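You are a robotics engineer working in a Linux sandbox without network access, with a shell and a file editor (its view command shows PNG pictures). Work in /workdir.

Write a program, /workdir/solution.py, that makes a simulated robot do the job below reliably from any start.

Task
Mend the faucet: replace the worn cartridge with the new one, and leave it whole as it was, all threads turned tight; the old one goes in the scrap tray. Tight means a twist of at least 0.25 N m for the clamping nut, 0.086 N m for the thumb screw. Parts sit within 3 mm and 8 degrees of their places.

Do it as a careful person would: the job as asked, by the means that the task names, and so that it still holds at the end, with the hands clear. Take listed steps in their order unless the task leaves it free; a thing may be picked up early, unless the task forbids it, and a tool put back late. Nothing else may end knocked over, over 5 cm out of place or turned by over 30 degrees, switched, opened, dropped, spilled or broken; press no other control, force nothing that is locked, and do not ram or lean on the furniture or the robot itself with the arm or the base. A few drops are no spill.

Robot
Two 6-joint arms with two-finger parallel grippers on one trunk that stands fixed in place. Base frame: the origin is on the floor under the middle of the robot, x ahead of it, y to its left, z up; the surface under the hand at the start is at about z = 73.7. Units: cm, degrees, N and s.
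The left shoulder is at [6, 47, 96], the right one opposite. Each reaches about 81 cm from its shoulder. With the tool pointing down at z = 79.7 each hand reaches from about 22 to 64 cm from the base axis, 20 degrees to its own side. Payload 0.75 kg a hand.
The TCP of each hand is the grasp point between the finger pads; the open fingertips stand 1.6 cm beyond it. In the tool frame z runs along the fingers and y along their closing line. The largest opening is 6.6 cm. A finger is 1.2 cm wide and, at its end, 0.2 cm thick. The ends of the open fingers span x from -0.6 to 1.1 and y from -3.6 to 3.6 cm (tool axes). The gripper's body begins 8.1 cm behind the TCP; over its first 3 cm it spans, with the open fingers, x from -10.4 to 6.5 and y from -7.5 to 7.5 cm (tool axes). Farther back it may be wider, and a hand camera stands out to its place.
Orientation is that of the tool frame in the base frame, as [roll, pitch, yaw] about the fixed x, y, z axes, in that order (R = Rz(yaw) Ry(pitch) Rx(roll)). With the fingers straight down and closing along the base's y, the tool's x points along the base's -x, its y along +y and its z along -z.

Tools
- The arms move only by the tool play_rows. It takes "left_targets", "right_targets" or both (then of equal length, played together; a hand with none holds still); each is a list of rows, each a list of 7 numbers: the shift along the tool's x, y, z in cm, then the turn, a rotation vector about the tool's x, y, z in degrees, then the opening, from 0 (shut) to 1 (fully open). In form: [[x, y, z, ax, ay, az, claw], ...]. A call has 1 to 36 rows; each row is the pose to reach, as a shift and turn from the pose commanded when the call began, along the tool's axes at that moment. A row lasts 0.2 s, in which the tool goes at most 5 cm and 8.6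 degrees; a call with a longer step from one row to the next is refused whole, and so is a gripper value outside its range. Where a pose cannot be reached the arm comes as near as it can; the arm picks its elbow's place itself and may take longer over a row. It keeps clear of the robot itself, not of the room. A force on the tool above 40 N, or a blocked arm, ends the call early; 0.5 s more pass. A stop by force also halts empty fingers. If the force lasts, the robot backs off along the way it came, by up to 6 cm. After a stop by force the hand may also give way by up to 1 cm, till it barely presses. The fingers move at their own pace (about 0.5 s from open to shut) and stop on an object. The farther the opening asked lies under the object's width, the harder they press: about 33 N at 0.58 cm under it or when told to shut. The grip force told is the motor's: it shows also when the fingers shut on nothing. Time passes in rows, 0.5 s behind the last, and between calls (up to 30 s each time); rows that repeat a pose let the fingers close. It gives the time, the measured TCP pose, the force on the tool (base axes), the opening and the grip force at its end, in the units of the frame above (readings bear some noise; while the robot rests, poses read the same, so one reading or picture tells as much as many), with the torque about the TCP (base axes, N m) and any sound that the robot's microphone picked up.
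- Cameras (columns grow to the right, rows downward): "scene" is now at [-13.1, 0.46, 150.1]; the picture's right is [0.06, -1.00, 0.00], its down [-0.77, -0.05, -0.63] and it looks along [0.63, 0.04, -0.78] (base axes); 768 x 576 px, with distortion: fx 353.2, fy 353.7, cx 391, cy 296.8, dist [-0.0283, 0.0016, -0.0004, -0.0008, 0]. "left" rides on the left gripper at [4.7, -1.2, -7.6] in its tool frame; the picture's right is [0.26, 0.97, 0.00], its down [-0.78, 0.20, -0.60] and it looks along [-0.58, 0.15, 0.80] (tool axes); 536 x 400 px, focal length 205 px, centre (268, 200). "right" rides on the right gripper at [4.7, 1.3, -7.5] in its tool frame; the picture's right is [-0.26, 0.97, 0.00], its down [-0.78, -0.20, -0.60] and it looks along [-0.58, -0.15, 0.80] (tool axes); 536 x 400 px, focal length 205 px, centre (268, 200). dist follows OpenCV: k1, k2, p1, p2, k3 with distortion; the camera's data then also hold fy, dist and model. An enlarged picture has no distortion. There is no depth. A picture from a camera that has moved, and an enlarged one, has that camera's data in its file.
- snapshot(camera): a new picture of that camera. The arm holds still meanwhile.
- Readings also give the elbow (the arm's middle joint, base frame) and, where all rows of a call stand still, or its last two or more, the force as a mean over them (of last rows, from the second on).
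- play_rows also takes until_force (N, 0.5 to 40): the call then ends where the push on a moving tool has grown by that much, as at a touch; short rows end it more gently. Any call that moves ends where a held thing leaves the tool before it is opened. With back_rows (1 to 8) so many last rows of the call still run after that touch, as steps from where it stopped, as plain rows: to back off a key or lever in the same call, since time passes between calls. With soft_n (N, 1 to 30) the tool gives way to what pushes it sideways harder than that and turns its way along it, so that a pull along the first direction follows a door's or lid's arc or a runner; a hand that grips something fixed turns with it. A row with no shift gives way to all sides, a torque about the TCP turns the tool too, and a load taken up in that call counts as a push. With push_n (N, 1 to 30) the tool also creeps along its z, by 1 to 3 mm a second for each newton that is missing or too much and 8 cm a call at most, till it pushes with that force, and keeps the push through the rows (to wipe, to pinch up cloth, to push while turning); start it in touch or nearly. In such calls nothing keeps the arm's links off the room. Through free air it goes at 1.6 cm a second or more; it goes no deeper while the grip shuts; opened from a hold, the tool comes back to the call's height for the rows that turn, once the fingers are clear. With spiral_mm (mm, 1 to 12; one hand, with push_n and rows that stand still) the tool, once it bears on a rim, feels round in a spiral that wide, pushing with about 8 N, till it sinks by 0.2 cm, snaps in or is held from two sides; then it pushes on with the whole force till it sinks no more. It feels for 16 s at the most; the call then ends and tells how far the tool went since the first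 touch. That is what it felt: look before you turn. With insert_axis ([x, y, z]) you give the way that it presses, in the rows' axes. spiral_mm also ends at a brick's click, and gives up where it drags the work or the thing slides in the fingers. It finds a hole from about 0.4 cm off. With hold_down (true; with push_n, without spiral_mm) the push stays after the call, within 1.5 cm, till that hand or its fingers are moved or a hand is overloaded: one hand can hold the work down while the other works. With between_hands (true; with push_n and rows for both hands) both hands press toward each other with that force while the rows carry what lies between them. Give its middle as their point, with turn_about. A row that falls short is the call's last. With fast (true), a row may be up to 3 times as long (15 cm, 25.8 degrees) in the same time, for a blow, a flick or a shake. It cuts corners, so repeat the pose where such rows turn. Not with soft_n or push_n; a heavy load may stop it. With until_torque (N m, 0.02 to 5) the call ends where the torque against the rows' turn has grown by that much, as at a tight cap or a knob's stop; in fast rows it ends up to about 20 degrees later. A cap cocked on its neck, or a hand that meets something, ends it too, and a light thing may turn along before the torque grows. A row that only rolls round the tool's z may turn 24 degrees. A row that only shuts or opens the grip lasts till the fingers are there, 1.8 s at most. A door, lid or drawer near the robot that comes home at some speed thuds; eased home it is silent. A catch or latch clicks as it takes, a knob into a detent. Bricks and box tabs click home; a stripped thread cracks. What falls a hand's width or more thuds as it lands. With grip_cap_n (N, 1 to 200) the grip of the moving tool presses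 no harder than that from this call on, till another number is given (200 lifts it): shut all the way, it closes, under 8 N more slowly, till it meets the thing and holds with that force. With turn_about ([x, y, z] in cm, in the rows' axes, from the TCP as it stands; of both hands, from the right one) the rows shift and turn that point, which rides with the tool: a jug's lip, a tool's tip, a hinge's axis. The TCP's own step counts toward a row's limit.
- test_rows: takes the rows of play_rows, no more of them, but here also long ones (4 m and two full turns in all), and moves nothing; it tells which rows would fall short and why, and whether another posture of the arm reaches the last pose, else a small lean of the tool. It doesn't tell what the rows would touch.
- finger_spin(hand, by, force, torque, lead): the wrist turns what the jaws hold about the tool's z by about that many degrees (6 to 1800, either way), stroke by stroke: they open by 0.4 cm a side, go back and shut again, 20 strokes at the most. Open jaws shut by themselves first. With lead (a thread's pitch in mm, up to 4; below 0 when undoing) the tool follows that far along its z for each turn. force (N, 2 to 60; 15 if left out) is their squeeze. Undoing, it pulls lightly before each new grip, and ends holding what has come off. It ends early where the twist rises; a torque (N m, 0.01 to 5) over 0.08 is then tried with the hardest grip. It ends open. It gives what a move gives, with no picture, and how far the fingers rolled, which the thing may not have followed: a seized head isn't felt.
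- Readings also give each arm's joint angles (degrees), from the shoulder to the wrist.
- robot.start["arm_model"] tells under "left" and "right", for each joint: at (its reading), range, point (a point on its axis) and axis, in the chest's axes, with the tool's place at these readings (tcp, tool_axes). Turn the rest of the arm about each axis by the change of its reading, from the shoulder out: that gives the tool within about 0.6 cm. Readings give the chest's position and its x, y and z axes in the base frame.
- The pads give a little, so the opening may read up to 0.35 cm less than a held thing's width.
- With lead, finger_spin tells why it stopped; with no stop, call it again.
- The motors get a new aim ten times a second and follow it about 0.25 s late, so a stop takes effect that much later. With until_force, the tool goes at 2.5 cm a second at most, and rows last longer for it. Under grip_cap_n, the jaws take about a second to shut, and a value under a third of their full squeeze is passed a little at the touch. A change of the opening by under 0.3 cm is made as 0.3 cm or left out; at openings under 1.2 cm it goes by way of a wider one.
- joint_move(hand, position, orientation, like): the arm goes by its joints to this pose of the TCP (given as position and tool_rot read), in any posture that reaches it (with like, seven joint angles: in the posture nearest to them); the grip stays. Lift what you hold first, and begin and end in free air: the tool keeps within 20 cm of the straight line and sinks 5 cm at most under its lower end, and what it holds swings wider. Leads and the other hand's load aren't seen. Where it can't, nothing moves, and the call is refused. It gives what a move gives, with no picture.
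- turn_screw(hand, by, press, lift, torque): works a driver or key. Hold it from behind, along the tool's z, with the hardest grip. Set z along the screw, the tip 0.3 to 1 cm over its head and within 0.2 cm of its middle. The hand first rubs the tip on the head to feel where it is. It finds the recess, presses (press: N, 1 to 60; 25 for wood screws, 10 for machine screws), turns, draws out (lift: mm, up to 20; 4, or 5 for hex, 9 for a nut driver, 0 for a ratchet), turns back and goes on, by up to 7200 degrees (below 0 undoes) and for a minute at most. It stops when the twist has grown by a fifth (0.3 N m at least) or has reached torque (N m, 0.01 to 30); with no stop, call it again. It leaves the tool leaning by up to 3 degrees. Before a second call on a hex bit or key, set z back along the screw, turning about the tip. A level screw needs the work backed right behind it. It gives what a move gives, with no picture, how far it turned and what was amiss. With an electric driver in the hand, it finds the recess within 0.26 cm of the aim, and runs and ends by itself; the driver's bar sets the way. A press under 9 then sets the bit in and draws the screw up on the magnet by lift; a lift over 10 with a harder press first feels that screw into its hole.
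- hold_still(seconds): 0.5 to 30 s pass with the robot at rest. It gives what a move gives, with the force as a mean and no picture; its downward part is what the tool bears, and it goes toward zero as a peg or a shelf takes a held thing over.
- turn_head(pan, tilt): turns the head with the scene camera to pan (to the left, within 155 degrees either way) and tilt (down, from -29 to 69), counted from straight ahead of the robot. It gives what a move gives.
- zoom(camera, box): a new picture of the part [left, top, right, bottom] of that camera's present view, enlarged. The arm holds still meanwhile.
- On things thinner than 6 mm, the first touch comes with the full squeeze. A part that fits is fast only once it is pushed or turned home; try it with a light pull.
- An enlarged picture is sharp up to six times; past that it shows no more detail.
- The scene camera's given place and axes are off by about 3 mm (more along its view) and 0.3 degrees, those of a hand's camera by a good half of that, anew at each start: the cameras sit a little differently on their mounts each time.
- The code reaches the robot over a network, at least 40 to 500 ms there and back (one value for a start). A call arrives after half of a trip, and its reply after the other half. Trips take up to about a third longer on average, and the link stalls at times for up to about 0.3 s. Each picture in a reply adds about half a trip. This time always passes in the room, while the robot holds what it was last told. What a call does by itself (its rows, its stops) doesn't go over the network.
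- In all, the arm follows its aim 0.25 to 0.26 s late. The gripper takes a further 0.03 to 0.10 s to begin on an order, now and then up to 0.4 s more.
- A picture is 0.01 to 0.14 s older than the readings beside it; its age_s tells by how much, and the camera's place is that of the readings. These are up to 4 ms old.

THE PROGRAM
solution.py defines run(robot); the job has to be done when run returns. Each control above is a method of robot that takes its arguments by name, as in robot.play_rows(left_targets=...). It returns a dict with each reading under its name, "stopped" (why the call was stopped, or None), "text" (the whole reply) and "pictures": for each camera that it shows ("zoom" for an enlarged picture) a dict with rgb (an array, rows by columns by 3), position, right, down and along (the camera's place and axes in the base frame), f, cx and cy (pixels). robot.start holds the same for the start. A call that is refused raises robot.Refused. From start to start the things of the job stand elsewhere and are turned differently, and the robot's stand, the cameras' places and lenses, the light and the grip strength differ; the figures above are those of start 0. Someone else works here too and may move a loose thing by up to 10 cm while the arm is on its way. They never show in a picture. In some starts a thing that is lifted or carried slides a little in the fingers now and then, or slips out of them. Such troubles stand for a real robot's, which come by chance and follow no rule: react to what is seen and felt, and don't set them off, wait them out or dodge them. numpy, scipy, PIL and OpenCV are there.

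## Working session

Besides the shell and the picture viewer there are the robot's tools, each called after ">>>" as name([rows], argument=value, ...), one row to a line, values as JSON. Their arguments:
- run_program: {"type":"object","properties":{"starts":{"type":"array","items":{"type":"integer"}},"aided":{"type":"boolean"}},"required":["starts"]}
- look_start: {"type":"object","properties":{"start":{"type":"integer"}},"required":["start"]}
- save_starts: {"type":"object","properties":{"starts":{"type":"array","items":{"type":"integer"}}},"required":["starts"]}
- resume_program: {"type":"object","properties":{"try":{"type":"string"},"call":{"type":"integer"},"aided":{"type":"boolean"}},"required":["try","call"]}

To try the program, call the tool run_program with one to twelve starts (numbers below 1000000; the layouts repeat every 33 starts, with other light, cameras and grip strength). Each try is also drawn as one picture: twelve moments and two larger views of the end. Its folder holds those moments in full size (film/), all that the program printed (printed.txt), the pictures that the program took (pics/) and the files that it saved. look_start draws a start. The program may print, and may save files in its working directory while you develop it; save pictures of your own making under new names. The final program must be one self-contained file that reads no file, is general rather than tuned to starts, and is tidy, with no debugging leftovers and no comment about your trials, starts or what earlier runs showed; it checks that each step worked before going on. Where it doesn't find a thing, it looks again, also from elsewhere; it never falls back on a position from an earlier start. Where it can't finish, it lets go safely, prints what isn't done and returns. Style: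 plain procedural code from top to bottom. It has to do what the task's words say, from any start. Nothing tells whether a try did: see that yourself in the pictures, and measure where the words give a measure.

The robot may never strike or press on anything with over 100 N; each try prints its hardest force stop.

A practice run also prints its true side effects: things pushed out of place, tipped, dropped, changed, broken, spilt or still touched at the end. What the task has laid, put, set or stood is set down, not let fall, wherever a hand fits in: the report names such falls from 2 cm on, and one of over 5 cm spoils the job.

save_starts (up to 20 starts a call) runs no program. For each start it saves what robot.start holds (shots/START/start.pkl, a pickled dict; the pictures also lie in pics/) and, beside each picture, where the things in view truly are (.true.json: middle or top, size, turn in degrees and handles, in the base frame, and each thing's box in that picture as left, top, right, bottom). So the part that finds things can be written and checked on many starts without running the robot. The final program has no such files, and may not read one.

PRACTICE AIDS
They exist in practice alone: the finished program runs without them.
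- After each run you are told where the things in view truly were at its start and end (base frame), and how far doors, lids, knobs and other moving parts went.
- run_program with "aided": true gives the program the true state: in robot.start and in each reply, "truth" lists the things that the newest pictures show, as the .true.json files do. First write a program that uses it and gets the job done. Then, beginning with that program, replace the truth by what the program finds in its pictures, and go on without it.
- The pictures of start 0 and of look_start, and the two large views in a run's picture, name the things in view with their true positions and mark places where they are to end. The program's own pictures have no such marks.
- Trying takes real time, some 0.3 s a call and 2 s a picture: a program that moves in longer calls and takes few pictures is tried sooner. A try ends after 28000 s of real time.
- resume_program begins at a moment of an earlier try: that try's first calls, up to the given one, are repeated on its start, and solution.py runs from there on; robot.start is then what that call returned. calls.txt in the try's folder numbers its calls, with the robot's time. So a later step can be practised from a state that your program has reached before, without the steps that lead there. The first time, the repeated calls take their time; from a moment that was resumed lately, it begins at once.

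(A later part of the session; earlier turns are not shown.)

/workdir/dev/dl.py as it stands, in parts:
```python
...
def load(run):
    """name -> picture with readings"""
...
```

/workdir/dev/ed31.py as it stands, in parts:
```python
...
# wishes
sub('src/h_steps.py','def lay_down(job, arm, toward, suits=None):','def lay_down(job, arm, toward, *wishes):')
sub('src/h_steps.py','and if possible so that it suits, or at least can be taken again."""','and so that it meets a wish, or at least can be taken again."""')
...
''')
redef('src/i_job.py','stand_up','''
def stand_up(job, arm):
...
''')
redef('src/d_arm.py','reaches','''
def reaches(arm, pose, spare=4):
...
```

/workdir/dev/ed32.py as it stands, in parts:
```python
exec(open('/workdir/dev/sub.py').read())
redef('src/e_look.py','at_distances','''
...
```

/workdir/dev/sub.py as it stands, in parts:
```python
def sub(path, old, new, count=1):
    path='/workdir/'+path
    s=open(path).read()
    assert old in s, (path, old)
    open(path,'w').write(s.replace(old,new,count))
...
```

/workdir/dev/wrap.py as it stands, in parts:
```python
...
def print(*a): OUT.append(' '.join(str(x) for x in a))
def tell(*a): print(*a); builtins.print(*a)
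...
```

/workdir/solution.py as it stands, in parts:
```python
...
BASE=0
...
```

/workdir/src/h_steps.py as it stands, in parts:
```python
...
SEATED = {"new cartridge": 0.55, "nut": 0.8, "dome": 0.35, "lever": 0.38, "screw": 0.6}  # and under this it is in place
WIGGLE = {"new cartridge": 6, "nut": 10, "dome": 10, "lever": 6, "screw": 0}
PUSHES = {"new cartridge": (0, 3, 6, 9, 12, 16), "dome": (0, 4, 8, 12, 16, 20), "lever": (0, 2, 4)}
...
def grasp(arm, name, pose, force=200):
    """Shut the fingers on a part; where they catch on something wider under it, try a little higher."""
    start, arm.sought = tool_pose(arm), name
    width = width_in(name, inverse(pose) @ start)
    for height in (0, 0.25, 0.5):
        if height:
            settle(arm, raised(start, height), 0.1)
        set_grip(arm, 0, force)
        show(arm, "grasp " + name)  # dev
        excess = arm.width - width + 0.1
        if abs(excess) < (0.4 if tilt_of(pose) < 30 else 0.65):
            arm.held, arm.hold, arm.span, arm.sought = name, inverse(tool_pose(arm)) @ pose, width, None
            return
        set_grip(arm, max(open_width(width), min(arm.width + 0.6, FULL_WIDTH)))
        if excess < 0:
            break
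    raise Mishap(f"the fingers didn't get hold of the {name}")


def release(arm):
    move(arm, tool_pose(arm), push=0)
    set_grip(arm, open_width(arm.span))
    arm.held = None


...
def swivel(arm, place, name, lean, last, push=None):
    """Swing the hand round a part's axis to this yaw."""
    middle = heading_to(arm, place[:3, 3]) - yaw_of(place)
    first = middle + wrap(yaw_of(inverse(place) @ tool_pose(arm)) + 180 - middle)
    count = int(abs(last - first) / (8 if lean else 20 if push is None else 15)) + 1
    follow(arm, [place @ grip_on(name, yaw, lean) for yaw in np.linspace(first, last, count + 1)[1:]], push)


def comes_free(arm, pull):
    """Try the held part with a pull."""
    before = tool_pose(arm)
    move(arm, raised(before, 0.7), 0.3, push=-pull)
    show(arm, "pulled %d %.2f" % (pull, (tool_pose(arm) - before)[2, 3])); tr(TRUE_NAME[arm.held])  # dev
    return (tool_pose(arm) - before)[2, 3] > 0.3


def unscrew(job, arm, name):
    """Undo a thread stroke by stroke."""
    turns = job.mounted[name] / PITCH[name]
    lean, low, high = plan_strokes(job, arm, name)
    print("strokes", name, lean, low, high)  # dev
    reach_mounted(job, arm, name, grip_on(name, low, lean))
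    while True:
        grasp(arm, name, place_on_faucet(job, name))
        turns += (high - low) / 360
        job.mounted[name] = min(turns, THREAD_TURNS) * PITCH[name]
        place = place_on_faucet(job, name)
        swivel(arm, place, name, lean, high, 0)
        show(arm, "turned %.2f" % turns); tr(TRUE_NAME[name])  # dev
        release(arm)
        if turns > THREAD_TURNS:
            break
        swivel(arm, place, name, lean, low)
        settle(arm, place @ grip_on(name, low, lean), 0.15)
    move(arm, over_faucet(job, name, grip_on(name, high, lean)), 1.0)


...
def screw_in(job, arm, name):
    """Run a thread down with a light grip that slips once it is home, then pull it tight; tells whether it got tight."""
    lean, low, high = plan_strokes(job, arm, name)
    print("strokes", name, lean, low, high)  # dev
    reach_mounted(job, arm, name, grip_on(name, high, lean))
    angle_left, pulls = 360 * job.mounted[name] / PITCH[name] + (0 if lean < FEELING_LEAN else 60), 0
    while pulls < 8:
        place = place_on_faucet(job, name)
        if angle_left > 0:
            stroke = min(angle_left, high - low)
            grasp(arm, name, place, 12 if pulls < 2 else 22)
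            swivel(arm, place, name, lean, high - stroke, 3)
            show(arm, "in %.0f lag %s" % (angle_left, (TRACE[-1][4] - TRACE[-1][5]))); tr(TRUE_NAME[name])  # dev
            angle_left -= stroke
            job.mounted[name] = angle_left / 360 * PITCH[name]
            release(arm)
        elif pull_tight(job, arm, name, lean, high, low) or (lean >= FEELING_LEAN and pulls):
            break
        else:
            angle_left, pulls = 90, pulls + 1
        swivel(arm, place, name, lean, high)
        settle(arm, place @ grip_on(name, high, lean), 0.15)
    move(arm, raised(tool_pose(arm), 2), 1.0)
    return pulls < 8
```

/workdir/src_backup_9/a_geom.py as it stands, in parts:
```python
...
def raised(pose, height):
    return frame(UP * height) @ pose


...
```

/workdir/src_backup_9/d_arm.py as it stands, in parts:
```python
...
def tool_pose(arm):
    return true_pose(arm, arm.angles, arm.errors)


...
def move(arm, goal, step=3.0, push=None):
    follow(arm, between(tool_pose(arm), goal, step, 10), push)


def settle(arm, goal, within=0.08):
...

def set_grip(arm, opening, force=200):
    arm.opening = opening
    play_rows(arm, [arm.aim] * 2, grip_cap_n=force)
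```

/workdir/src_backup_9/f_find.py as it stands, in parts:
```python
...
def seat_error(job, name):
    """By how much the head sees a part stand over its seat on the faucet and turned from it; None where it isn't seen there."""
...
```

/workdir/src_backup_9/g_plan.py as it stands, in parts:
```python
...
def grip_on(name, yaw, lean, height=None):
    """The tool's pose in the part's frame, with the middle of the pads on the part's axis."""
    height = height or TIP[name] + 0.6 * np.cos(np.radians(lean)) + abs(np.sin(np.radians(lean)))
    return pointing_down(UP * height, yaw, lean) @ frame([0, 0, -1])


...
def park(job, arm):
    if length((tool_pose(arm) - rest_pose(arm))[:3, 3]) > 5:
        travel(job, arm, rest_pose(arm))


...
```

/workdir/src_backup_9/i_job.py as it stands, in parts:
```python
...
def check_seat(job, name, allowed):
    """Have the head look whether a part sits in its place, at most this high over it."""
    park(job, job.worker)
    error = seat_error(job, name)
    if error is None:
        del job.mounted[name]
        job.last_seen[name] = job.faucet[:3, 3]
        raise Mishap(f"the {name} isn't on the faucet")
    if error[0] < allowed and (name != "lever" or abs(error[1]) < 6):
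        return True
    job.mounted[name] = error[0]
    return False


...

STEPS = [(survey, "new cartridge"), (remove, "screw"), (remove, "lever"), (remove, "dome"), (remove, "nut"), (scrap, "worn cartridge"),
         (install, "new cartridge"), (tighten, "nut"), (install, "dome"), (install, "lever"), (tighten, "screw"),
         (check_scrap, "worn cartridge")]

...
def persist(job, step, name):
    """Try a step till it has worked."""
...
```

```bash
cd /workdir && python3 - <<'E'
exec(open('/workdir/dev/sub.py').read())
sub('src/h_steps.py','''def comes_free(arm, pull):''','''def swing_back(arm, place, name, lean, yaw):
    """Take the open fingers round to a new grip; over the loose lever they are lifted, so that they don't drag it along."""
    lift = 0.5 if name == "screw" else 0
    if lift:
        move(arm, raised(tool_pose(arm), lift + 0.2))
    swivel(arm, raised(place, lift), name, lean, yaw)
    settle(arm, place @ grip_on(name, yaw, lean), 0.15)


def comes_free(arm, pull):''')
sub('src/h_steps.py','''        swivel(arm, place, name, lean, low)
        settle(arm, place @ grip_on(name, low, lean), 0.15)
''','''        swing_back(arm, place, name, lean, low)
''')
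sub('src/h_steps.py','''        swivel(arm, place, name, lean, high)
        settle(arm, place @ grip_on(name, high, lean), 0.15)
''','''        swing_back(arm, place, name, lean, high)
''')
sub('src/h_steps.py','''WIGGLE = {''','''STRAIGHT = 4.5  # the lever may be turned aside by this much
WIGGLE = {''')
sub('src/i_job.py','abs(error[1]) < 6):','abs(error[1]) < STRAIGHT):')
sub('src/i_job.py','''STEPS = [(survey''','''def straighten(job, name):
    """Look whether the lever has been turned aside while its screw was tightened, and fit both anew if so."""
    park(job, job.worker)
    error = seat_error(job, name)
    if error and abs(error[1]) > STRAIGHT:
        print(f"The {name} has turned aside; it will be fitted anew.")
        tell("[%d] LEVER TURNED %.1f" % (len(LOG) + BASE, error[1]))  # dev
        for step, part in ((remove, "screw"), (remove, name), (install, name), (tighten, "screw")):
            persist(job, step, part)
    return True


STEPS = [(survey''')
sub('src/i_job.py','''         (check_scrap, "worn cartridge")]''','''         (straighten, "lever"), (check_scrap, "worn cartridge")]''')
E
cat dev/x8.py; python3 dev/mk.py dev/x8.py
```

```text
def main(robot):
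    real_run(robot)
```

>>> run_program(starts=[349,38,58,47,48,2073,2085,333], aided=true)

```text
start 349: the program ran to its end; ended at 1375 s after 695 calls; force stops 0; side effects: none; picture: runs/074_start349/film.png
truly, at the start (base frame, cm): new cartridge middle [37.9, -11.1, 77.4], turned -177.0 degrees; faucet lever middle [40.5, 5.0, 92.9], turned -85.0 degrees; dome shroud middle [43.9, 5.3, 89.3], turned -85.0 degrees; thumb screw middle [43.9, 5.3, 93.9], turned -85.0 degrees; scrap top [44.8, -26.7, 74.5], turned 5.0 degrees; drilled block middle [27.1, 23.9, 75.2], turned -85.0 degrees; scrap tray middle [44.8, -26.7, 75.5], turned 5.0 degrees
truly, at the end (base frame, cm): faucet lever middle [40.5, 4.9, 92.9], turned -83.0 degrees; dome shroud middle [43.9, 5.3, 89.3], turned -80.0 degrees; thumb screw middle [43.9, 5.3, 93.9], turned 161.0 degrees; worn cartridge middle [44.9, -26.5, 77.8], turned -91.0 degrees; scrap top [44.8, -26.7, 74.5], turned 5.0 degrees; drilled block middle [27.1, 23.9, 75.2], turned -85.0 degrees; scrap tray middle [44.8, -26.7, 75.5], turned 5.0 degrees
truly, parts that move: dehumidifier switch turns from 0 (shut) to 50 (open) degrees: -0 at the start, -0 to -0 on the way, -0 at the end
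[280] MISHAP something holds the hand up
[491] MISHAP the lever slipped out of the fingers
calls 695 pictures 93 real 1144 s

start 38: the program ran to its end; ended at 1017 s after 609 calls; force stops 0; side effects: none; picture: runs/074_start38/film.png
truly, at the start (base frame, cm): new cartridge middle [42.1, -5.9, 77.5], turned 66.0 degrees; faucet lever middle [41.8, 14.7, 93.0], turned -80.0 degrees; dome shroud middle [45.0, 15.3, 89.4], turned -80.0 degrees; thumb screw middle [45.0, 15.3, 94.0], turned -80.0 degrees; scrap top [48.8, -16.5, 74.6], turned 10.0 degrees; drilled block middle [26.7, 32.3, 75.3], turned -80.0 degrees; scrap tray middle [48.8, -16.5, 75.6], turned 10.0 degrees
truly, at the end (base frame, cm): faucet lever middle [41.7, 14.8, 93.0], turned -80.0 degrees; dome shroud middle [45.0, 15.3, 89.4], turned -77.0 degrees; thumb screw middle [45.0, 15.3, 94.0], turned 164.0 degrees; worn cartridge middle [49.6, -15.8, 77.9], turned -75.0 degrees; scrap top [48.8, -16.5, 74.6], turned 10.0 degrees; drilled block middle [26.7, 32.3, 75.3], turned -80.0 degrees
truly, parts that move: dehumidifier switch turns from 0 (shut) to 50 (open) degrees: -0 at the start, -0 to -0 on the way, -0 at the end
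calls 609 pictures 86 real 857 s

start 58: the program ran to its end; ended at 1756 s after 1009 calls; force stops 0; side effects: none; picture: runs/074_start58/film.png
truly, at the start (base frame, cm): new cartridge middle [36.9, 4.7, 76.9], turned -169.0 degrees; faucet lever middle [51.9, 0.2, 92.4], turned -136.0 degrees; dome shroud middle [54.2, -2.2, 88.8], turned -136.0 degrees; thumb screw middle [54.2, -2.2, 93.4], turned -136.0 degrees; scrap top [29.9, -23.0, 74.0], turned -46.0 degrees; scrap tray middle [29.9, -23.0, 75.0], turned -46.0 degrees; leaflet middle [56.2, -33.9, 86.9], turned -135.0 degrees
truly, at the end (base frame, cm): new cartridge middle [54.2, -2.2, 89.5], turned -136.0 degrees; faucet lever middle [51.9, 0.2, 92.4], turned -137.0 degrees; dome shroud middle [54.2, -2.2, 88.8], turned -142.0 degrees; thumb screw middle [54.2, -2.2, 93.4], turned -17.0 degrees; worn cartridge middle [30.5, -22.9, 77.4], turned -60.0 degrees; scrap top [29.9, -23.0, 74.0], turned -46.0 degrees; leaflet middle [56.2, -33.9, 86.9], turned -135.0 degrees; scrap tray middle [29.9, -23.0, 75.0], turned -46.0 degrees
calls 1009 pictures 93 real 1597 s

start 47: the program ran to its end; ended at 973 s after 569 calls; force stops 0; side effects: none; picture: runs/074_start47/film.png
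truly, at the start (base frame, cm): new cartridge middle [31.8, 7.9, 77.6], turned 157.0 degrees; faucet lever middle [45.6, 18.2, 93.0], turned -100.0 degrees; dome shroud middle [48.9, 17.7, 89.4], turned -100.0 degrees; thumb screw middle [48.9, 17.7, 94.0], turned -100.0 degrees; scrap top [46.6, -3.3, 74.7], turned 142.0 degrees; drilled block middle [37.7, 40.0, 75.4], turned -100.0 degrees; scrap tray middle [46.6, -3.3, 75.7], turned 142.0 degrees
truly, at the end (base frame, cm): faucet lever middle [45.6, 18.3, 93.0], turned -102.0 degrees; dome shroud middle [48.9, 17.7, 89.4], turned -101.0 degrees; thumb screw middle [48.9, 17.7, 94.0], turned -23.0 degrees; worn cartridge middle [47.3, -3.9, 78.0], turned -135.0 degrees; scrap top [46.6, -3.3, 74.7], turned 142.0 degrees; drilled block middle [37.7, 40.0, 75.4], turned -100.0 degrees; humidity dial middle [41.8, -66.4, 73.3], turned to 0.0 degrees (shut 0.0, open 180.0)
truly, parts that move: dehumidifier switch turns from 0 (shut) to 50 (open) degrees: -0 at the start, -0 to -0 on the way, -0 at the end; humidity dial turns from 0 (shut) to 180 (open) degrees: 0 at the start, 0 to 0 on the way, 0 at the end
calls 569 pictures 79 real 842 s

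start 48: the program ran to its end; ended at 1499 s after 898 calls; force stops 0; side effects: none; picture: runs/074_start48/film.png
truly, at the start (base frame, cm): new cartridge middle [48.9, -7.7, 78.0], turned -68.0 degrees; faucet lever middle [52.4, 8.0, 93.4], turned -121.0 degrees; dome shroud middle [55.3, 6.3, 89.8], turned -121.0 degrees; thumb screw middle [55.3, 6.3, 94.4], turned -121.0 degrees; scrap top [36.3, -15.3, 75.1], turned 27.0 degrees; scrap tray middle [36.3, -15.3, 76.1], turned 27.0 degrees; leaflet middle [61.0, -24.6, 88.0], turned -134.0 degrees
truly, at the end (base frame, cm): faucet lever middle [52.4, 8.1, 93.4], turned -123.0 degrees; dome shroud middle [55.3, 6.3, 89.8], turned -118.0 degrees; thumb screw middle [55.3, 6.3, 94.4], turned -60.0 degrees; worn cartridge middle [35.9, -15.5, 78.4], turned -149.0 degrees; scrap top [36.3, -15.3, 75.1], turned 27.0 degrees; dehumidifier switch middle [30.4, -49.9, 73.9], turned to -0.0 degrees (shut 0.0, open 50.0); humidity dial middle [19.2, -70.0, 73.7], turned to 0.0 degrees (shut 0.0, open 180.0)
truly, parts that move: dehumidifier switch turns from 0 (shut) to 50 (open) degrees: -0 at the start, -0 to -0 on the way, -0 at the end; humidity dial turns from 0 (shut) to 180 (open) degrees: 0 at the start, 0 to 0 on the way, 0 at the end
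[27] MISHAP something holds the hand up
[812] MISHAP the fingers didn't get hold of the screw
calls 898 pictures 90 real 1266 s

start 2073: the program ran to its end; ended at 1345 s after 787 calls; force stops 0; side effects: none; picture: runs/074_start2073/film.png
truly, at the start (base frame, cm): new cartridge middle [31.8, -15.1, 76.7], turned -12.0 degrees; faucet lever middle [43.3, 4.5, 92.1], turned -101.0 degrees; dome shroud middle [46.6, 3.8, 88.5], turned -101.0 degrees; thumb screw middle [46.6, 3.8, 93.1], turned -101.0 degrees; scrap top [42.2, -19.6, 73.8], turned 92.0 degrees; scrap tray middle [42.2, -19.6, 74.8], turned 92.0 degrees; leaflet middle [64.7, -24.6, 86.6], turned -99.0 degrees
truly, at the end (base frame, cm): faucet lever middle [43.2, 4.4, 92.1], turned -99.0 degrees; dome shroud middle [46.6, 3.8, 88.5], turned -96.0 degrees; thumb screw middle [46.6, 3.8, 93.1], turned 76.0 degrees; worn cartridge middle [42.8, -19.6, 77.1], turned 135.0 degrees; scrap top [42.3, -19.6, 73.8], turned 92.0 degrees; dehumidifier switch middle [42.2, -57.5, 72.6], turned to -0.0 degrees (shut 0.0, open 50.0); drilled block middle [35.7, 26.3, 74.5], turned -101.0 degrees
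truly, parts that move: dehumidifier switch turns from 0 (shut) to 50 (open) degrees: -0 at the start, -0 to -0 on the way, -0 at the end
[362] MISHAP the nut slipped out of the fingers
calls 787 pictures 91 real 1143 s

start 2085: the program ran to its end; ended at 943 s after 521 calls; force stops 0; side effects: none; picture: runs/074_start2085/film.png
truly, at the start (base frame, cm): new cartridge middle [34.0, -4.4, 78.2], turned 153.0 degrees; faucet lever middle [36.9, 7.5, 93.6], turned -104.0 degrees; dome shroud middle [40.2, 6.6, 90.0], turned -104.0 degrees; thumb screw middle [40.2, 6.6, 94.6], turned -104.0 degrees; scrap top [27.7, -17.4, 75.3], turned -52.0 degrees; scrap tray middle [27.7, -17.4, 76.3], turned -52.0 degrees; drilled block middle [30.6, 29.7, 76.0], turned -104.0 degrees; leaflet middle [59.4, -22.6, 88.1], turned -97.0 degrees
truly, at the end (base frame, cm): faucet lever middle [36.9, 7.4, 93.6], turned -105.0 degrees; dome shroud middle [40.2, 6.6, 90.0], turned -103.0 degrees; thumb screw middle [40.2, 6.6, 94.6], turned 158.0 degrees; worn cartridge middle [28.3, -18.1, 78.6], turned -179.0 degrees; scrap top [27.7, -17.4, 75.3], turned -52.0 degrees; dehumidifier switch middle [32.3, -54.3, 74.1], turned to -0.0 degrees (shut 0.0, open 50.0); drilled block middle [30.6, 29.7, 76.0], turned -104.0 degrees
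truly, parts that move: dehumidifier switch turns from 0 (shut) to 50 (open) degrees: -0 at the start, -0 to -0 on the way, -0 at the end
calls 521 pictures 79 real 790 s

start 333: the program ran to its end; ended at 684 s after 391 calls; force stops 0; side effects: none; picture: runs/074_start333/film.png
truly, at the start (base frame, cm): new cartridge middle [42.6, 13.7, 76.8], turned -21.0 degrees; faucet lever middle [58.1, 4.1, 92.2], turned -137.0 degrees; dome shroud middle [60.4, 1.6, 88.6], turned -137.0 degrees; thumb screw middle [60.4, 1.6, 93.2], turned -137.0 degrees; scrap top [35.5, -18.6, 73.9], turned -47.0 degrees; scrap tray middle [35.5, -18.6, 74.9], turned -47.0 degrees
truly, at the end (base frame, cm): new cartridge middle [42.6, 13.7, 76.8], turned -21.0 degrees; faucet lever middle [58.2, 4.1, 92.1], turned -137.0 degrees; dome shroud middle [60.4, 1.6, 88.6], turned -137.0 degrees; thumb screw middle [60.4, 1.6, 93.3], turned 81.0 degrees; scrap top [35.5, -18.6, 73.9], turned -47.0 degrees; dehumidifier switch middle [20.6, -45.2, 72.7], turned to -0.0 degrees (shut 0.0, open 50.0)
truly, parts that move: dehumidifier switch turns from 0 (shut) to 50 (open) degrees: -0 at the start, -0 to -0 on the way, -0 at the end
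[30] MISHAP the fingers didn't get hold of the screw
[47] MISHAP the screw slipped out of the fingers
[71] MISHAP the fingers didn't get hold of the screw
[114] MISHAP the screw slipped out of the fingers
[149] MISHAP the fingers didn't get hold of the screw
[168] MISHAP the fingers didn't get hold of the screw
[197] MISHAP the fingers didn't get hold of the screw
[226] MISHAP the screw slipped out of the fingers
[242] MISHAP the fingers didn't get hold of the screw
[258] MISHAP the fingers didn't get hold of the screw
[271] MISHAP the fingers didn't get hold of the screw
[283] MISHAP the fingers didn't get hold of the screw
[299] MISHAP the fingers didn't get hold of the screw
[316] MISHAP the fingers didn't get hold of the screw
[339] MISHAP the fingers didn't get hold of the screw
[352] MISHAP the fingers didn't get hold of the screw
[372] MISHAP the fingers didn't get hold of the screw
[386] MISHAP the fingers didn't get hold of the screw
STUCK too many tries failed
calls 391 pictures 74 real 473 s
```

```bash
cd /workdir && sed -n 8,95p runs/074_start333/dev.txt | cut -c1-175
```

```text
== checkpoint 13 remove screw
strokes screw 50 -17 33
   sight 0.63 [-0.61  0.5  -1.44  0.16  3.24 -1.58] [ 0.01  0.    0.   -0.06  0.13 -0.07]
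   sight 0.61 [ 0.04  0.04  0.03  0.02 -0.16 -0.18] [ 0.    0.    0.    0.02 -0.06 -0.09]
   sight 0.64 [ 0.   -0.08 -0.02  0.17  0.06 -0.09] [ 0.   -0.02 -0.01  0.11  0.03 -0.06]
   sight 0.68 [-0.08 -0.86  0.36  0.39 -0.62 -0.48] [-0.12 -0.11  0.07  0.12 -0.33  0.2 ]
   settle 2 [-0.15 -0.26  0.11]
[29] grasp screw t 52.7 [60.3   2.22 96.49] z [ 18.97 -39.73] yaw -65.1 F [-9.3, 6.55, 1.33] T [0.0, 0.23, -0.18] w 0.0 23.3
Trying again: the fingers didn't get hold of the screw
[30] MISHAP the fingers didn't get hold of the screw
== checkpoint 30 remove screw
   seat screw 0.77 [-0.   -0.   -0.02] [-0.46 -0.28 -0.  ] [0.77 0.77 0.21 0.16 0.16 0.29 0.3  0.27 0.27 0.09 0.06 0.05 0.05 0.05 0.03 0.07]
     true thumb screw [60.4, 1.6, 93.2] -140.0 0 [91.9, 94.4]
strokes screw 58 -27 43
   sight 0.69 [ 0.01  0.39 -0.27 -0.51 -0.01  1.23] [ 0.03  0.01 -0.04 -0.29 -0.14  0.51]
[45] grasp screw t 82.9 [60.4   2.7  95.96] z [ 12.52 -46.87] yaw -73.9 F [-8.57, 7.05, 3.84] T [0.06, -0.26, 0.26] w 1.5 32.8
   [46] play_rows stopped in row 2 (left hand): the held thing left the tool; the commanded pose is now the  []
Trying again: the screw slipped out of the fingers
[47] MISHAP the screw slipped out of the fingers
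== checkpoint 47 remove screw
strokes screw 58 -27 43
   sight 0.70 [-0.04 -0.02 -0.07 -0.35 -0.1   0.73] [-0.02 -0.01 -0.04 -0.24 -0.11  0.42]
   settle 2 [-0.19  0.01 -0.5 ]
   settle 6 [ 0.04 -0.05  0.28]
[63] grasp screw t 105.1 [60.44  2.59 95.49] z [ 12.71 -46.72] yaw -73.9 F [0.11, -0.5, 0.47] T [0.07, -0.04, 0.03] w 1.63 32.9
[64] turned 0.39 t 107.8 [59.54  1.49 95.41] z [47.79 -4.54] yaw -4.7 F [-10.8, 16.0, -0.1] T [-0.34, 0.04, -0.33] w 1.63 32.9
     true thumb screw [60.4, 1.6, 93.2] -84.0 0 [91.9, 94.4]
[70] grasp screw t 116.5 [60.91  3.04 96.41] z [ 13.46 -46.87] yaw -74.6 F [-3.64, 3.49, 4.62] T [-0.07, 0.1, -0.05] w 0.0 23.2
Trying again: the fingers didn't get hold of the screw
[71] MISHAP the fingers didn't get hold of the screw
== checkpoint 71 remove screw
   seat screw 0.79 [-0.01 -0.    0.07] [-0.48  0.55  0.  ] [0.79 0.79 0.79 0.16 0.16 0.3  0.3  0.28 0.28 0.1  0.1  0.07 0.06 0.06 0.04 0.03]
     true thumb screw [60.4, 1.6, 93.2] -119.0 0 [91.9, 94.4]
strokes screw 58 -27 43
   sight 0.68 [ 0.07 -0.04  0.    0.01 -0.19 -0.03] [ 0.04 -0.03 -0.    0.   -0.14 -0.  ]
   settle 2 [-0.05 -0.24  0.56]
[91] grasp screw t 153.0 [60.48  2.41 95.97] z [ 12.75 -47.09] yaw -74.1 F [1.65, -0.18, 2.84] T [-0.09, -0.05, 0.09] w 1.63 32.2
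[92] turned 0.58 t 155.7 [59.65  1.49 95.84] z [48.01 -4.51] yaw -4.8 F [-12.6, 16.0, -0.6] T [-0.28, -0.06, -0.27] w 1.63 32.7
     true thumb screw [60.4, 1.6, 93.2] -40.0 0 [91.9, 94.4]
[98] grasp screw t 164.4 [60.4   2.47 96.01] z [ 12.69 -46.85] yaw -74.8 F [5.41, -2.5, 0.27] T [-0.17, -0.05, 0.13] w 1.63 33.0
[99] turned 0.78 t 167.2 [59.6   1.51 95.86] z [48.09 -4.65] yaw -4.7 F [-11.6, 15.4, -0.3] T [-0.27, -0.06, -0.28] w 1.63 32.6
     true thumb screw [60.4, 1.6, 93.2] 26.0 0 [92.0, 94.5]
[105] grasp screw t 175.9 [60.46  2.42 96.04] z [ 12.84 -46.82] yaw -75.1 F [6.13, -2.46, 4.55] T [0.05, 0.22, -0.27] w 1.63 33.1
[106] turned 0.97 t 178.6 [59.68  1.49 95.96] z [48.18 -4.31] yaw -4.3 F [-12.2, 16.7, -3.3] T [-0.29, -0.02, -0.25] w 1.63 33.2
     true thumb screw [60.4, 1.6, 93.2] 95.0 0 [92.0, 94.5]
[112] grasp screw t 187.5 [60.39  2.35 96.16] z [ 12.76 -46.9 ] yaw -75.2 F [3.39, -1.84, -0.62] T [-0.16, -0.19, 0.32] w 1.63 33.2
   [113] play_rows stopped in row 3 (left hand): the held thing left the tool; the commanded pose is now the  []
Trying again: the screw slipped out of the fingers
[114] MISHAP the screw slipped out of the fingers
== checkpoint 114 remove screw
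strokes screw 58 -27 43
   sight 0.66 [ 0.12  0.07  0.05 -0.33 -1.77  0.08] [ 0.1   0.05  0.03 -0.27 -1.66  0.07]
[123] grasp screw t 202.3 [60.4   2.35 96.01] z [ 12.55 -46.91] yaw -74.5 F [-2.92, 1.7, 2.32] T [0.18, 0.18, -0.24] w 1.63 32.8
[124] turned 1.36 t 205.0 [59.68  1.47 95.91] z [48.18 -4.4 ] yaw -3.6 F [-10.8, 15.1, -0.2] T [-0.36, -0.12, -0.3] w 1.63 33.1
     true thumb screw [60.4, 1.6, 93.2] 139.0 0 [92.0, 94.5]
[133] grasp screw t 217.4 [60.39  2.34 96.2 ] z [ 12.54 -47.02] yaw -74.9 F [-3.67, 2.03, 1.64] T [0.2, 0.13, -0.26] w 1.63 33.0
[134] turned 1.56 t 220.2 [59.76  1.44 96.11] z [48.21 -4.29] yaw -3.5 F [-12.1, 16.3, 0.1] T [-0.24, -0.15, -0.28] w 1.63 32.8
     true thumb screw [60.4, 1.6, 93.2] -153.0 0 [92.0, 94.5]
[140] grasp screw t 228.9 [60.37  2.27 96.26] z [ 12.64 -46.81] yaw -74.6 F [-13.34, 6.89, 0.45] T [0.09, 0.01, -0.06] w 1.63 33.6
[141] turned 1.75 t 231.6 [59.73  1.45 96.07] z [48.16 -4.57] yaw -3.1 F [-12.8, 15.5, 0.0] T [-0.32, 0.02, -0.25] w 1.63 33.5
     true thumb screw [60.4, 1.6, 93.3] -84.0 0 [92.0, 94.5]
[148] grasp screw t 242.2 [60.29  2.3  97.08] z [ 12.67 -47.23] yaw -76.2 F [15.68, -7.58, 0.02] T [0.03, 0.18, -0.2] w 0.0 24.3
Trying again: the fingers didn't get hold of the screw
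[149] MISHAP the fingers didn't get hold of the screw
== checkpoint 149 remove screw
   seat screw 0.77 [-0.   -0.01  0.11] [-0.47  0.2  -0.  ] [0.77 0.76 0.76 0.13 0.12 0.19 0.19 0.17 0.19 0.06 0.07 0.07 0.06 0.06 0.06 0.06]
     true thumb screw [60.4, 1.6, 93.3] -74.0 0 [92.0, 94.5]
strokes screw 58 -27 43
   sight 0.65 [ 0.1   0.08 -0.    0.   -1.57  0.08] [ 0.08  0.06 -0.   -0.   -1.47  0.06]
   settle 6 [-0.04 -0.11 -0.13]
[167] grasp screw t 275.4 [60.47  2.4  96.88] z [ 13.09 -46.95] yaw -76.1 F [19.61, -10.02, -2.55] T [0.05, 0.04, -0.09] w 0.0 25.5
Trying again: the fingers didn't get hold of the screw
[168] MISHAP the fingers didn't get hold of the screw
== checkpoint 168 remove screw
   seat screw 0.74 [-0.   -0.    0.14] [-0.46  0.1  -0.  ] [0.73 0.73 0.73 0.22 0.12 0.29 0.29 0.27 0.27 0.27 0.1  0.09 0.06 0.06 0.06 0.03]
     true thumb screw [60.4, 1.6, 93.3] -64.0 0 [92.0, 94.5]
strokes screw 58 -27 43
   sight 0.62 [ 0.06 -0.03 -0.04 -0.21 -1.15 -0.16] [ 0.05 -0.02 -0.03 -0.18 -1.05 -0.13]
[180] grasp screw t 302.1 [60.37  2.42 96.04] z [ 12.77 -46.81] yaw -74.6 F [-15.58, 8.17, 0.33] T [-0.13, -0.15, 0.29] w 1.63 32.7
[181] turned 1.94 t 304.9 [59.6   1.45 95.96] z [48.21 -4.75] yaw -4.3 F [-12.2, 16.2, 0.3] T [-0.25, -0.18, -0.31] w 1.63 33.6
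     true thumb screw [60.4, 1.6, 93.3] 5.0 0 [92.0, 94.5]
[189] grasp screw t 315.8 [60.42  2.37 96.01] z [ 12.93 -46.82] yaw -74.9 F [-0.57, 1.11, 2.56] T [0.16, -0.02, -0.08] w 1.63 32.4
[190] turned 2.14 t 318.6 [59.65  1.46 96.03] z [48.13 -4.5 ] yaw -3.1 F [-13.4, 16.4, -0.5] T [-0.27, -0.15, -0.27] w 1.63 32.6
     true thumb screw [60.4, 1.6, 93.3] 74.0 0 [92.0, 94.5]
[196] grasp screw t 327.4 [60.2   2.25 97.07] z [ 12.93 -47.07] yaw -76.6 F [12.68, -5.96, -0.67] T [0.17, 0.16, -0.23] w 0.0 23.3
Trying again: the fingers didn't get hold of the screw
[197] MISHAP the fingers didn't get hold of the screw
== checkpoint 197 remove screw
```

```bash
cd /workdir && grep -n "grasp screw\|strokes screw\|MISHAP" runs/074_start48/dev.txt | awk '{ $1=""; print }' | sed 's/z \[.*yaw/yaw/; s/F \[.*w /w /' | cut -c1-90; ls runs | grep 333
```

```text
 screw 32 -49 31
 MISHAP something holds the hand up
 screw 32 -49 31
 grasp screw t 57.2 [54.85 6.42 96.01] yaw -79.8 w 1.63 30.8
 grasp screw t 69.8 [54.89 6.41 96.07] yaw -78.8 w 1.63 31.4
 grasp screw t 81.1 [54.88 6.43 96.08] yaw -79.3 w 1.65 31.0
 grasp screw t 92.5 [54.9 6.3 96.24] yaw -79.7 w 1.63 31.2
 grasp screw t 104.9 [54.87 6.51 95.95] yaw -79.2 w 1.64 31.9
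 grasp screw t 118.2 [54.9 6.41 96.39] yaw -79.5 w 1.65 30.3
 grasp screw t 130.0 [54.89 6.41 96.15] yaw -79.3 w 1.65 30.8
 grasp screw t 142.5 [54.9 6.4 96.34] yaw -79.4 w 1.65 30.5
 grasp screw t 155.8 [54.89 6.37 96.35] yaw -79.5 w 1.65 31.5
 grasp screw t 170.2 [54.92 6.36 96.4 ] yaw -79.7 w 1.64 31.2
 grasp screw t 182.5 [54.92 6.34 96.31] yaw -79.5 w 1.65 30.6
 grasp screw t 196.1 [54.86 6.42 96.06] yaw -79.8 w 1.63 31.1
 grasp screw t 209.8 [54.9 6.43 96.31] yaw -79.5 w 1.63 31.8
 grasp screw t 221.2 [54.9 6.36 96.47] yaw -79.9 w 1.65 30.8
 grasp screw t 232.9 [54.94 6.32 96.5 ] yaw -79.8 w 1.63 31.7
 grasp screw t 249.2 [54.54 6.16 96.42] yaw -30.4 w 1.65 30.9
 grasp screw t 1132.5 [65.32 40.3 75.87] yaw -70.7 w 1.65 31.4
 screw 32 -49 31
 grasp screw t 1193.2 [54.63 5.96 96.68] yaw 0.4 w 1.71 10.4
 grasp screw t 1206.2 [54.62 5.92 96.16] yaw 0.2 w 1.71 11.1
 grasp screw t 1219.2 [54.36 5.95 96.31] yaw 0.1 w 1.71 10.7
 grasp screw t 1235.7 [54.37 5.93 96.41] yaw 0.3 w 1.71 10.7
 grasp screw t 1248.0 [54.52 5.96 96.59] yaw 0.6 w 1.71 11.4
 grasp screw t 1260.3 [54.39 5.94 96.51] yaw 0.3 w 1.69 9.4
 grasp screw t 1274.6 [54.42 5.93 96.55] yaw 0.6 w 1.71 10.0
 grasp screw t 1287.0 [54.38 5.88 95.85] yaw 0.3 w 1.69 10.5
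 grasp screw t 1299.1 [54.4 5.92 96.01] yaw 0.6 w 1.71 11.6
 grasp screw t 1311.3 [54.63 5.91 96.26] yaw 0.6 w 1.71 10.8
 grasp screw t 1323.5 [54.46 5.94 96.37] yaw 0.8 w 1.69 10.6
 grasp screw t 1336.7 [54.55 5.94 96.38] yaw 0.8 w 1.71 11.1
 grasp screw t 1349.9 [54.43 5.94 96.51] yaw 0.8 w 1.69 10.6
 grasp screw t 1364.1 [54.48 5.9 96.26] yaw 0.6 w 1.71 10.5
 grasp screw t 1379.7 [54.4 5.87 97.2 ] yaw 0.8 w 0.0 15.0
 MISHAP the fingers didn't get hold of the screw
 screw 32 -49 31
 grasp screw t 1405.5 [54.47 5.92 96.26] yaw 0.3 w 1.71 10.9
 grasp screw t 1417.7 [54.59 5.94 96.29] yaw 0.7 w 1.71 11.0
 grasp screw t 1430.0 [54.46 5.91 95.83] yaw 0.5 w 1.71 9.8
 grasp screw t 1442.0 [54.52 5.98 95.84] yaw -4.3 w 1.65 31.0
061_start333
069_start333
070_start333
074_start333
```

```bash
cd /workdir && cat > dev/st7.py <<'E'
import pickle,sys,numpy as np
np.set_printoptions(precision=2,suppress=True,linewidth=200)
d='/workdir/runs/'+sys.argv[1]
T=pickle.load(open(d+'/trace.pkl','rb')); L=pickle.load(open(d+'/log.pkl','rb'))
a,b=int(sys.argv[2]),int(sys.argv[3])
by={t[-1]:t for t in T}
for c in range(a,b+1):
    n,kw,r,p=L[c-1]
    if 'left_position' not in r: continue
    s='%d t%.1f z%.2f'%(c,r['t'],r['left_position'][2])
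    if c in by:
        side,start,last,way,order,ang,push,k,_=by[c]
        s+=' n%d push %s | need %s way %s cmd %s err %s'%(k,push,(last-start)[[1,2,4]],way[[1,2,4]].round(1),(order-last)[[1,2,4]],(ang-last)[[1,2,4]])
    else: s+=' '+n+' w%.1f'%r['left_grip_width']
    print(s)
E
python3 dev/st7.py 074_start333 134 149; python3 dev/st7.py 074_start333 157 167;  python3 dev/st7.py 074_start333 190 196; python3 dev/st7.py 074_start48 800 811
```

```text
134 t220.2 z94.95 n9 push 0 | need [-1.02  1.88 -1.57] way [ 1. -1.  1.] cmd [-0.54 -0.78  0.11] err [ 0.48 -0.94  0.26]
135 t221.3 z94.90 n1 push 0 | need [ 0. -0. -0.] way [ 0. -0. -0.] cmd [-1.51 -0.85  0.06] err [-0.1   0.28 -0.15]
136 t222.4 z94.90 play_rows w3.2
137 t223.5 z95.65 n1 push None | need [-0.16 -1.03  0.77] way [-1. -1.  1.] cmd [-2.47 -0.78  0.11] err [-0.22  0.09 -0.03]
138 t226.4 z95.80 n10 push None | need [ 0.72 -0.74  1.1 ] way [ 1. -1.  1.] cmd [-0.54 -0.84  0.13] err [-0.08  0.37 -0.21]
139 t227.6 z95.53 n1 push None | need [ 0.19  0.38 -0.33] way [ 1.  1. -1.] cmd [-0.49 -0.91  0.02] err [ 0.12 -0.42  0.11]
140 t228.9 z95.52 play_rows w1.6
141 t231.6 z94.92 n9 push 0 | need [-1.07  2.25 -1.66] way [ 1. -1.  1.] cmd [-0.57 -1.06  0.26] err [ 0.15 -0.24 -0.26]
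142 t232.7 z94.89 n1 push 0 | need [ 0. -0.  0.] way [ 0. -0.  0.] cmd [-1.45 -0.86  0.1 ] err [-0.02  0.05  0.03]
143 t234.4 z94.87 play_rows w3.2
144 t235.6 z95.45 n1 push None | need [-0.17 -1.02  0.77] way [-1. -1.  1.] cmd [-2.34 -1.06  0.26] err [ 0.2  -0.34  0.08]
145 t238.5 z96.03 n10 push None | need [ 0.48 -0.69  1.26] way [ 1. -1.  1.] cmd [-0.57 -0.86  0.21] err [ 0.11 -0.54  0.37]
146 t239.6 z96.25 n1 push None | need [-0.01  1.29 -0.91] way [-0.1  1.  -1. ] cmd [-1.62 -0.66 -0.05] err [ 0.13 -1.5   0.5 ]
147 t240.7 z95.59 n1 push None | need [-0.13  1.5  -0.5 ] way [-1.  1. -1.] cmd [-2.46  0.24 -0.35] err [ 0.01 -0.11  0.09]
148 t242.2 z96.34 play_rows w0.0
149 t243.5 z96.11 play_rows w3.2
158 t264.9 z97.33 play_rows w4.4
159 t266.2 z95.78 n2 push None | need [ 0.34  3.   -2.25] way [ 1.  1. -1.] cmd [-0.64 -0.26 -0.22] err [-0.29  0.14  0.04]
160 t267.4 z95.73 n1 push None | need [ 0.29 -0.14 -0.04] way [ 1.  -1.  -0.5] cmd [-0.46 -0.53 -0.19] err [-0.24  0.14 -0.08]
161 t268.5 z95.00 n1 push None | need [ 0.24 -0.14  0.08] way [ 1. -1.  1.] cmd [-0.32 -0.62 -0.02] err [ 0.59 -0.34  0.23]
162 t269.6 z95.31 n1 push None | need [-0.59  0.34 -0.23] way [-1.  1. -1.] cmd [-2.46 -0.35 -0.24] err [ 0.52 -0.69  0.04]
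163 t270.7 z95.85 n1 push None | need [-0.52  0.69 -0.04] way [-1.   1.  -0.5] cmd [-2.77  0.06 -0.2 ] err [ 0.07 -0.68  0.02]
164 t271.8 z95.38 n1 push None | need [-0.07  0.68 -0.02] way [-0.8  1.  -0.2] cmd [-2.63  0.47 -0.17] err [-0.41  1.04 -0.39]
165 t272.9 z95.36 n1 push None | need [ 0.41 -1.04  0.39] way [ 1. -1.  1.] cmd [-0.67 -0.41 -0.01] err [ 0.37 -0.62  0.3 ]
166 t274.1 z95.89 n1 push None | need [-0.37  0.62 -0.3 ] way [-1.  1. -1.] cmd [-2.8  -0.15 -0.27] err [-0.18 -0.32  0.25]
167 t275.4 z96.14 play_rows w0.0
190 t318.6 z94.86 n9 push 0 | need [-0.66  0.83 -0.62] way [ 1. -1.  1.] cmd [-0.42 -0.97 -0.01] err [ 0.06  0.04 -0.25]
191 t319.7 z94.83 n1 push 0 | need [-0.  0. -0.] way [-0.  0. -0.] cmd [-1.55 -0.77 -0.02] err [ 0.   -0.    0.04]
192 t320.8 z94.83 play_rows w3.2
193 t322.0 z95.91 n1 push None | need [-0.17 -1.    0.76] way [-1. -1.  1.] cmd [-2.68 -0.97 -0.01] err [-0.54  0.21 -0.05]
194 t324.9 z95.99 n10 push None | need [ 1.31 -1.46  1.28] way [ 1. -1.  1.] cmd [-0.42 -1.1   0.02] err [ 0.18 -0.44  0.22]
195 t326.1 z95.54 n1 push None | need [-0.07  1.19 -0.76] way [-0.9  1.  -1. ] cmd [-2.28 -0.57 -0.03] err [-0.27  0.45 -0.17]
196 t327.4 z96.35 play_rows w0.0
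800 t1362.2 z96.40 n1 push None | need [ 0.78 -1.13  0.62] way [ 1. -1.  1.] cmd [-0.11 -1.47  0.24] err [ 0.08 -0.2   0.22]
801 t1364.1 z96.40 play_rows w1.7
802 t1367.1 z97.02 n11 push 3 | need [ 0.39 -0.62  0.52] way [ 1. -1.  1.] cmd [ 0.26 -1.07  0.4 ] err [ 0.65 -1.34  1.06]
803 t1368.1 z97.04 n1 push 0 | need [-0.  0.  0.] way [-0.  0.  0.] cmd [-1.1  -0.93 -0.12] err [ 0.21 -0.53  0.49]
804 t1369.3 z97.06 play_rows w3.2
805 t1370.4 z97.78 n1 push None | need [ 0.25 -1.81  1.44] way [ 1. -1.  1.] cmd [-0.15 -1.35  0.11] err [ 0.44 -0.94  0.59]
806 t1373.4 z96.84 n11 push None | need [-2.07  4.66 -3.4 ] way [ 1. -1.  1.] cmd [-0.42 -0.79 -0.24] err [ 0.34 -0.7   0.42]
807 t1374.4 z96.74 n1 push None | need [-0.44  1.84 -1.37] way [-1.  1. -1.] cmd [-2.05 -0.51 -0.35] err [ 0.47 -1.55  0.91]
808 t1375.4 z96.76 n1 push None | need [-0.47  1.55 -0.91] way [-1.  1. -1.] cmd [-2.34 -0.51 -0.8 ] err [ 0.12 -0.75 -0.05]
809 t1376.4 z96.53 n1 push None | need [-0.12  0.75  0.05] way [-1.   1.   0.6] cmd [-2.4  -0.06 -0.51] err [-0.28  0.19 -0.21]
810 t1378.9 z97.27 play_rows w0.0
811 t1379.7 z97.35 joint_move w0.0
```

```bash
cd /workdir && cat > dev/st8.py <<'E'
import pickle,sys,glob,numpy as np
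for d in sorted(glob.glob('/workdir/runs/%s_start*'%sys.argv[1])):
    L=[l for l in pickle.load(open(d+'/log.pkl','rb')) if 'left_position' in l[2]]
    dz=[];dr=[]
    for z,a,b in zip(L,L[1:],L[2:]):
        for s in('left','right'):
            if 'grip_cap_n' in b[1] and s+'_targets' in b[1] and b[1][s+'_targets'][0][6]==0:
                dz.append(b[2][s+'_position'][2]-a[2][s+'_position'][2]); dr.append(a[2][s+'_position'][2]-z[2][s+'_position'][2])
    dz=np.array(dz);dr=np.array(dr); print(d.split('/')[-1],len(dz),np.round(dz[abs(dz)>0.25],2).tolist(), ('relax %.2f'%np.median(abs(dr)),np.round(dr[abs(dr)>0.25],2).tolist()) if len(sys.argv)>2 else '')
E
python3 dev/st8.py 071; python3 dev/st8.py 074
python3 - <<'E'
exec(open('/workdir/dev/sub.py').read())
sub('src/d_arm.py','''def set_grip(arm, opening, force=200):''','''def relax(arm):
    """Command each joint to the middle of its friction, so that none breaks loose when the fingers work."""
    move(arm, tool_pose(arm), push=0)


def set_grip(arm, opening, force=200):''')
sub('src/h_steps.py','''        set_grip(arm, 0, force)
''','''        relax(arm)
        set_grip(arm, 0, force)
''')
sub('src/h_steps.py','''def release(arm):
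    move(arm, tool_pose(arm), push=0)
''','''def release(arm):
    relax(arm)
''')
E
python3 dev/mk.py dev/x8.py
```

```text
071_start2004 41 [-0.33, -0.31] 
071_start2005 57 [-0.28, 0.39, 0.28] 
071_start2011 40 [0.3, -0.31] 
071_start2013 41 [0.37, 0.3, -0.43] 
071_start2033 40 [-0.26] 
071_start2051 41 [] 
071_start2063 40 [] 
071_start2073 62 [-0.39] 
071_start2085 40 [-0.3] 
071_start2101 40 [] 
071_start2125 40 [] 
071_start2127 40 [] 
074_start2073 60 [-0.51, -0.28] 
074_start2085 40 [0.28] 
074_start333 29 [0.26, 0.75, -0.26, 0.81, 0.56, 0.59, 0.92, 0.7, 0.56, 0.71] 
074_start349 46 [-0.3] 
074_start38 43 [0.37] 
074_start47 40 [-0.44, 0.59, -0.28] 
074_start48 74 [-0.39, 0.32, 0.74, -0.29] 
074_start58 79 [-0.6, -0.46, -0.28] 
```

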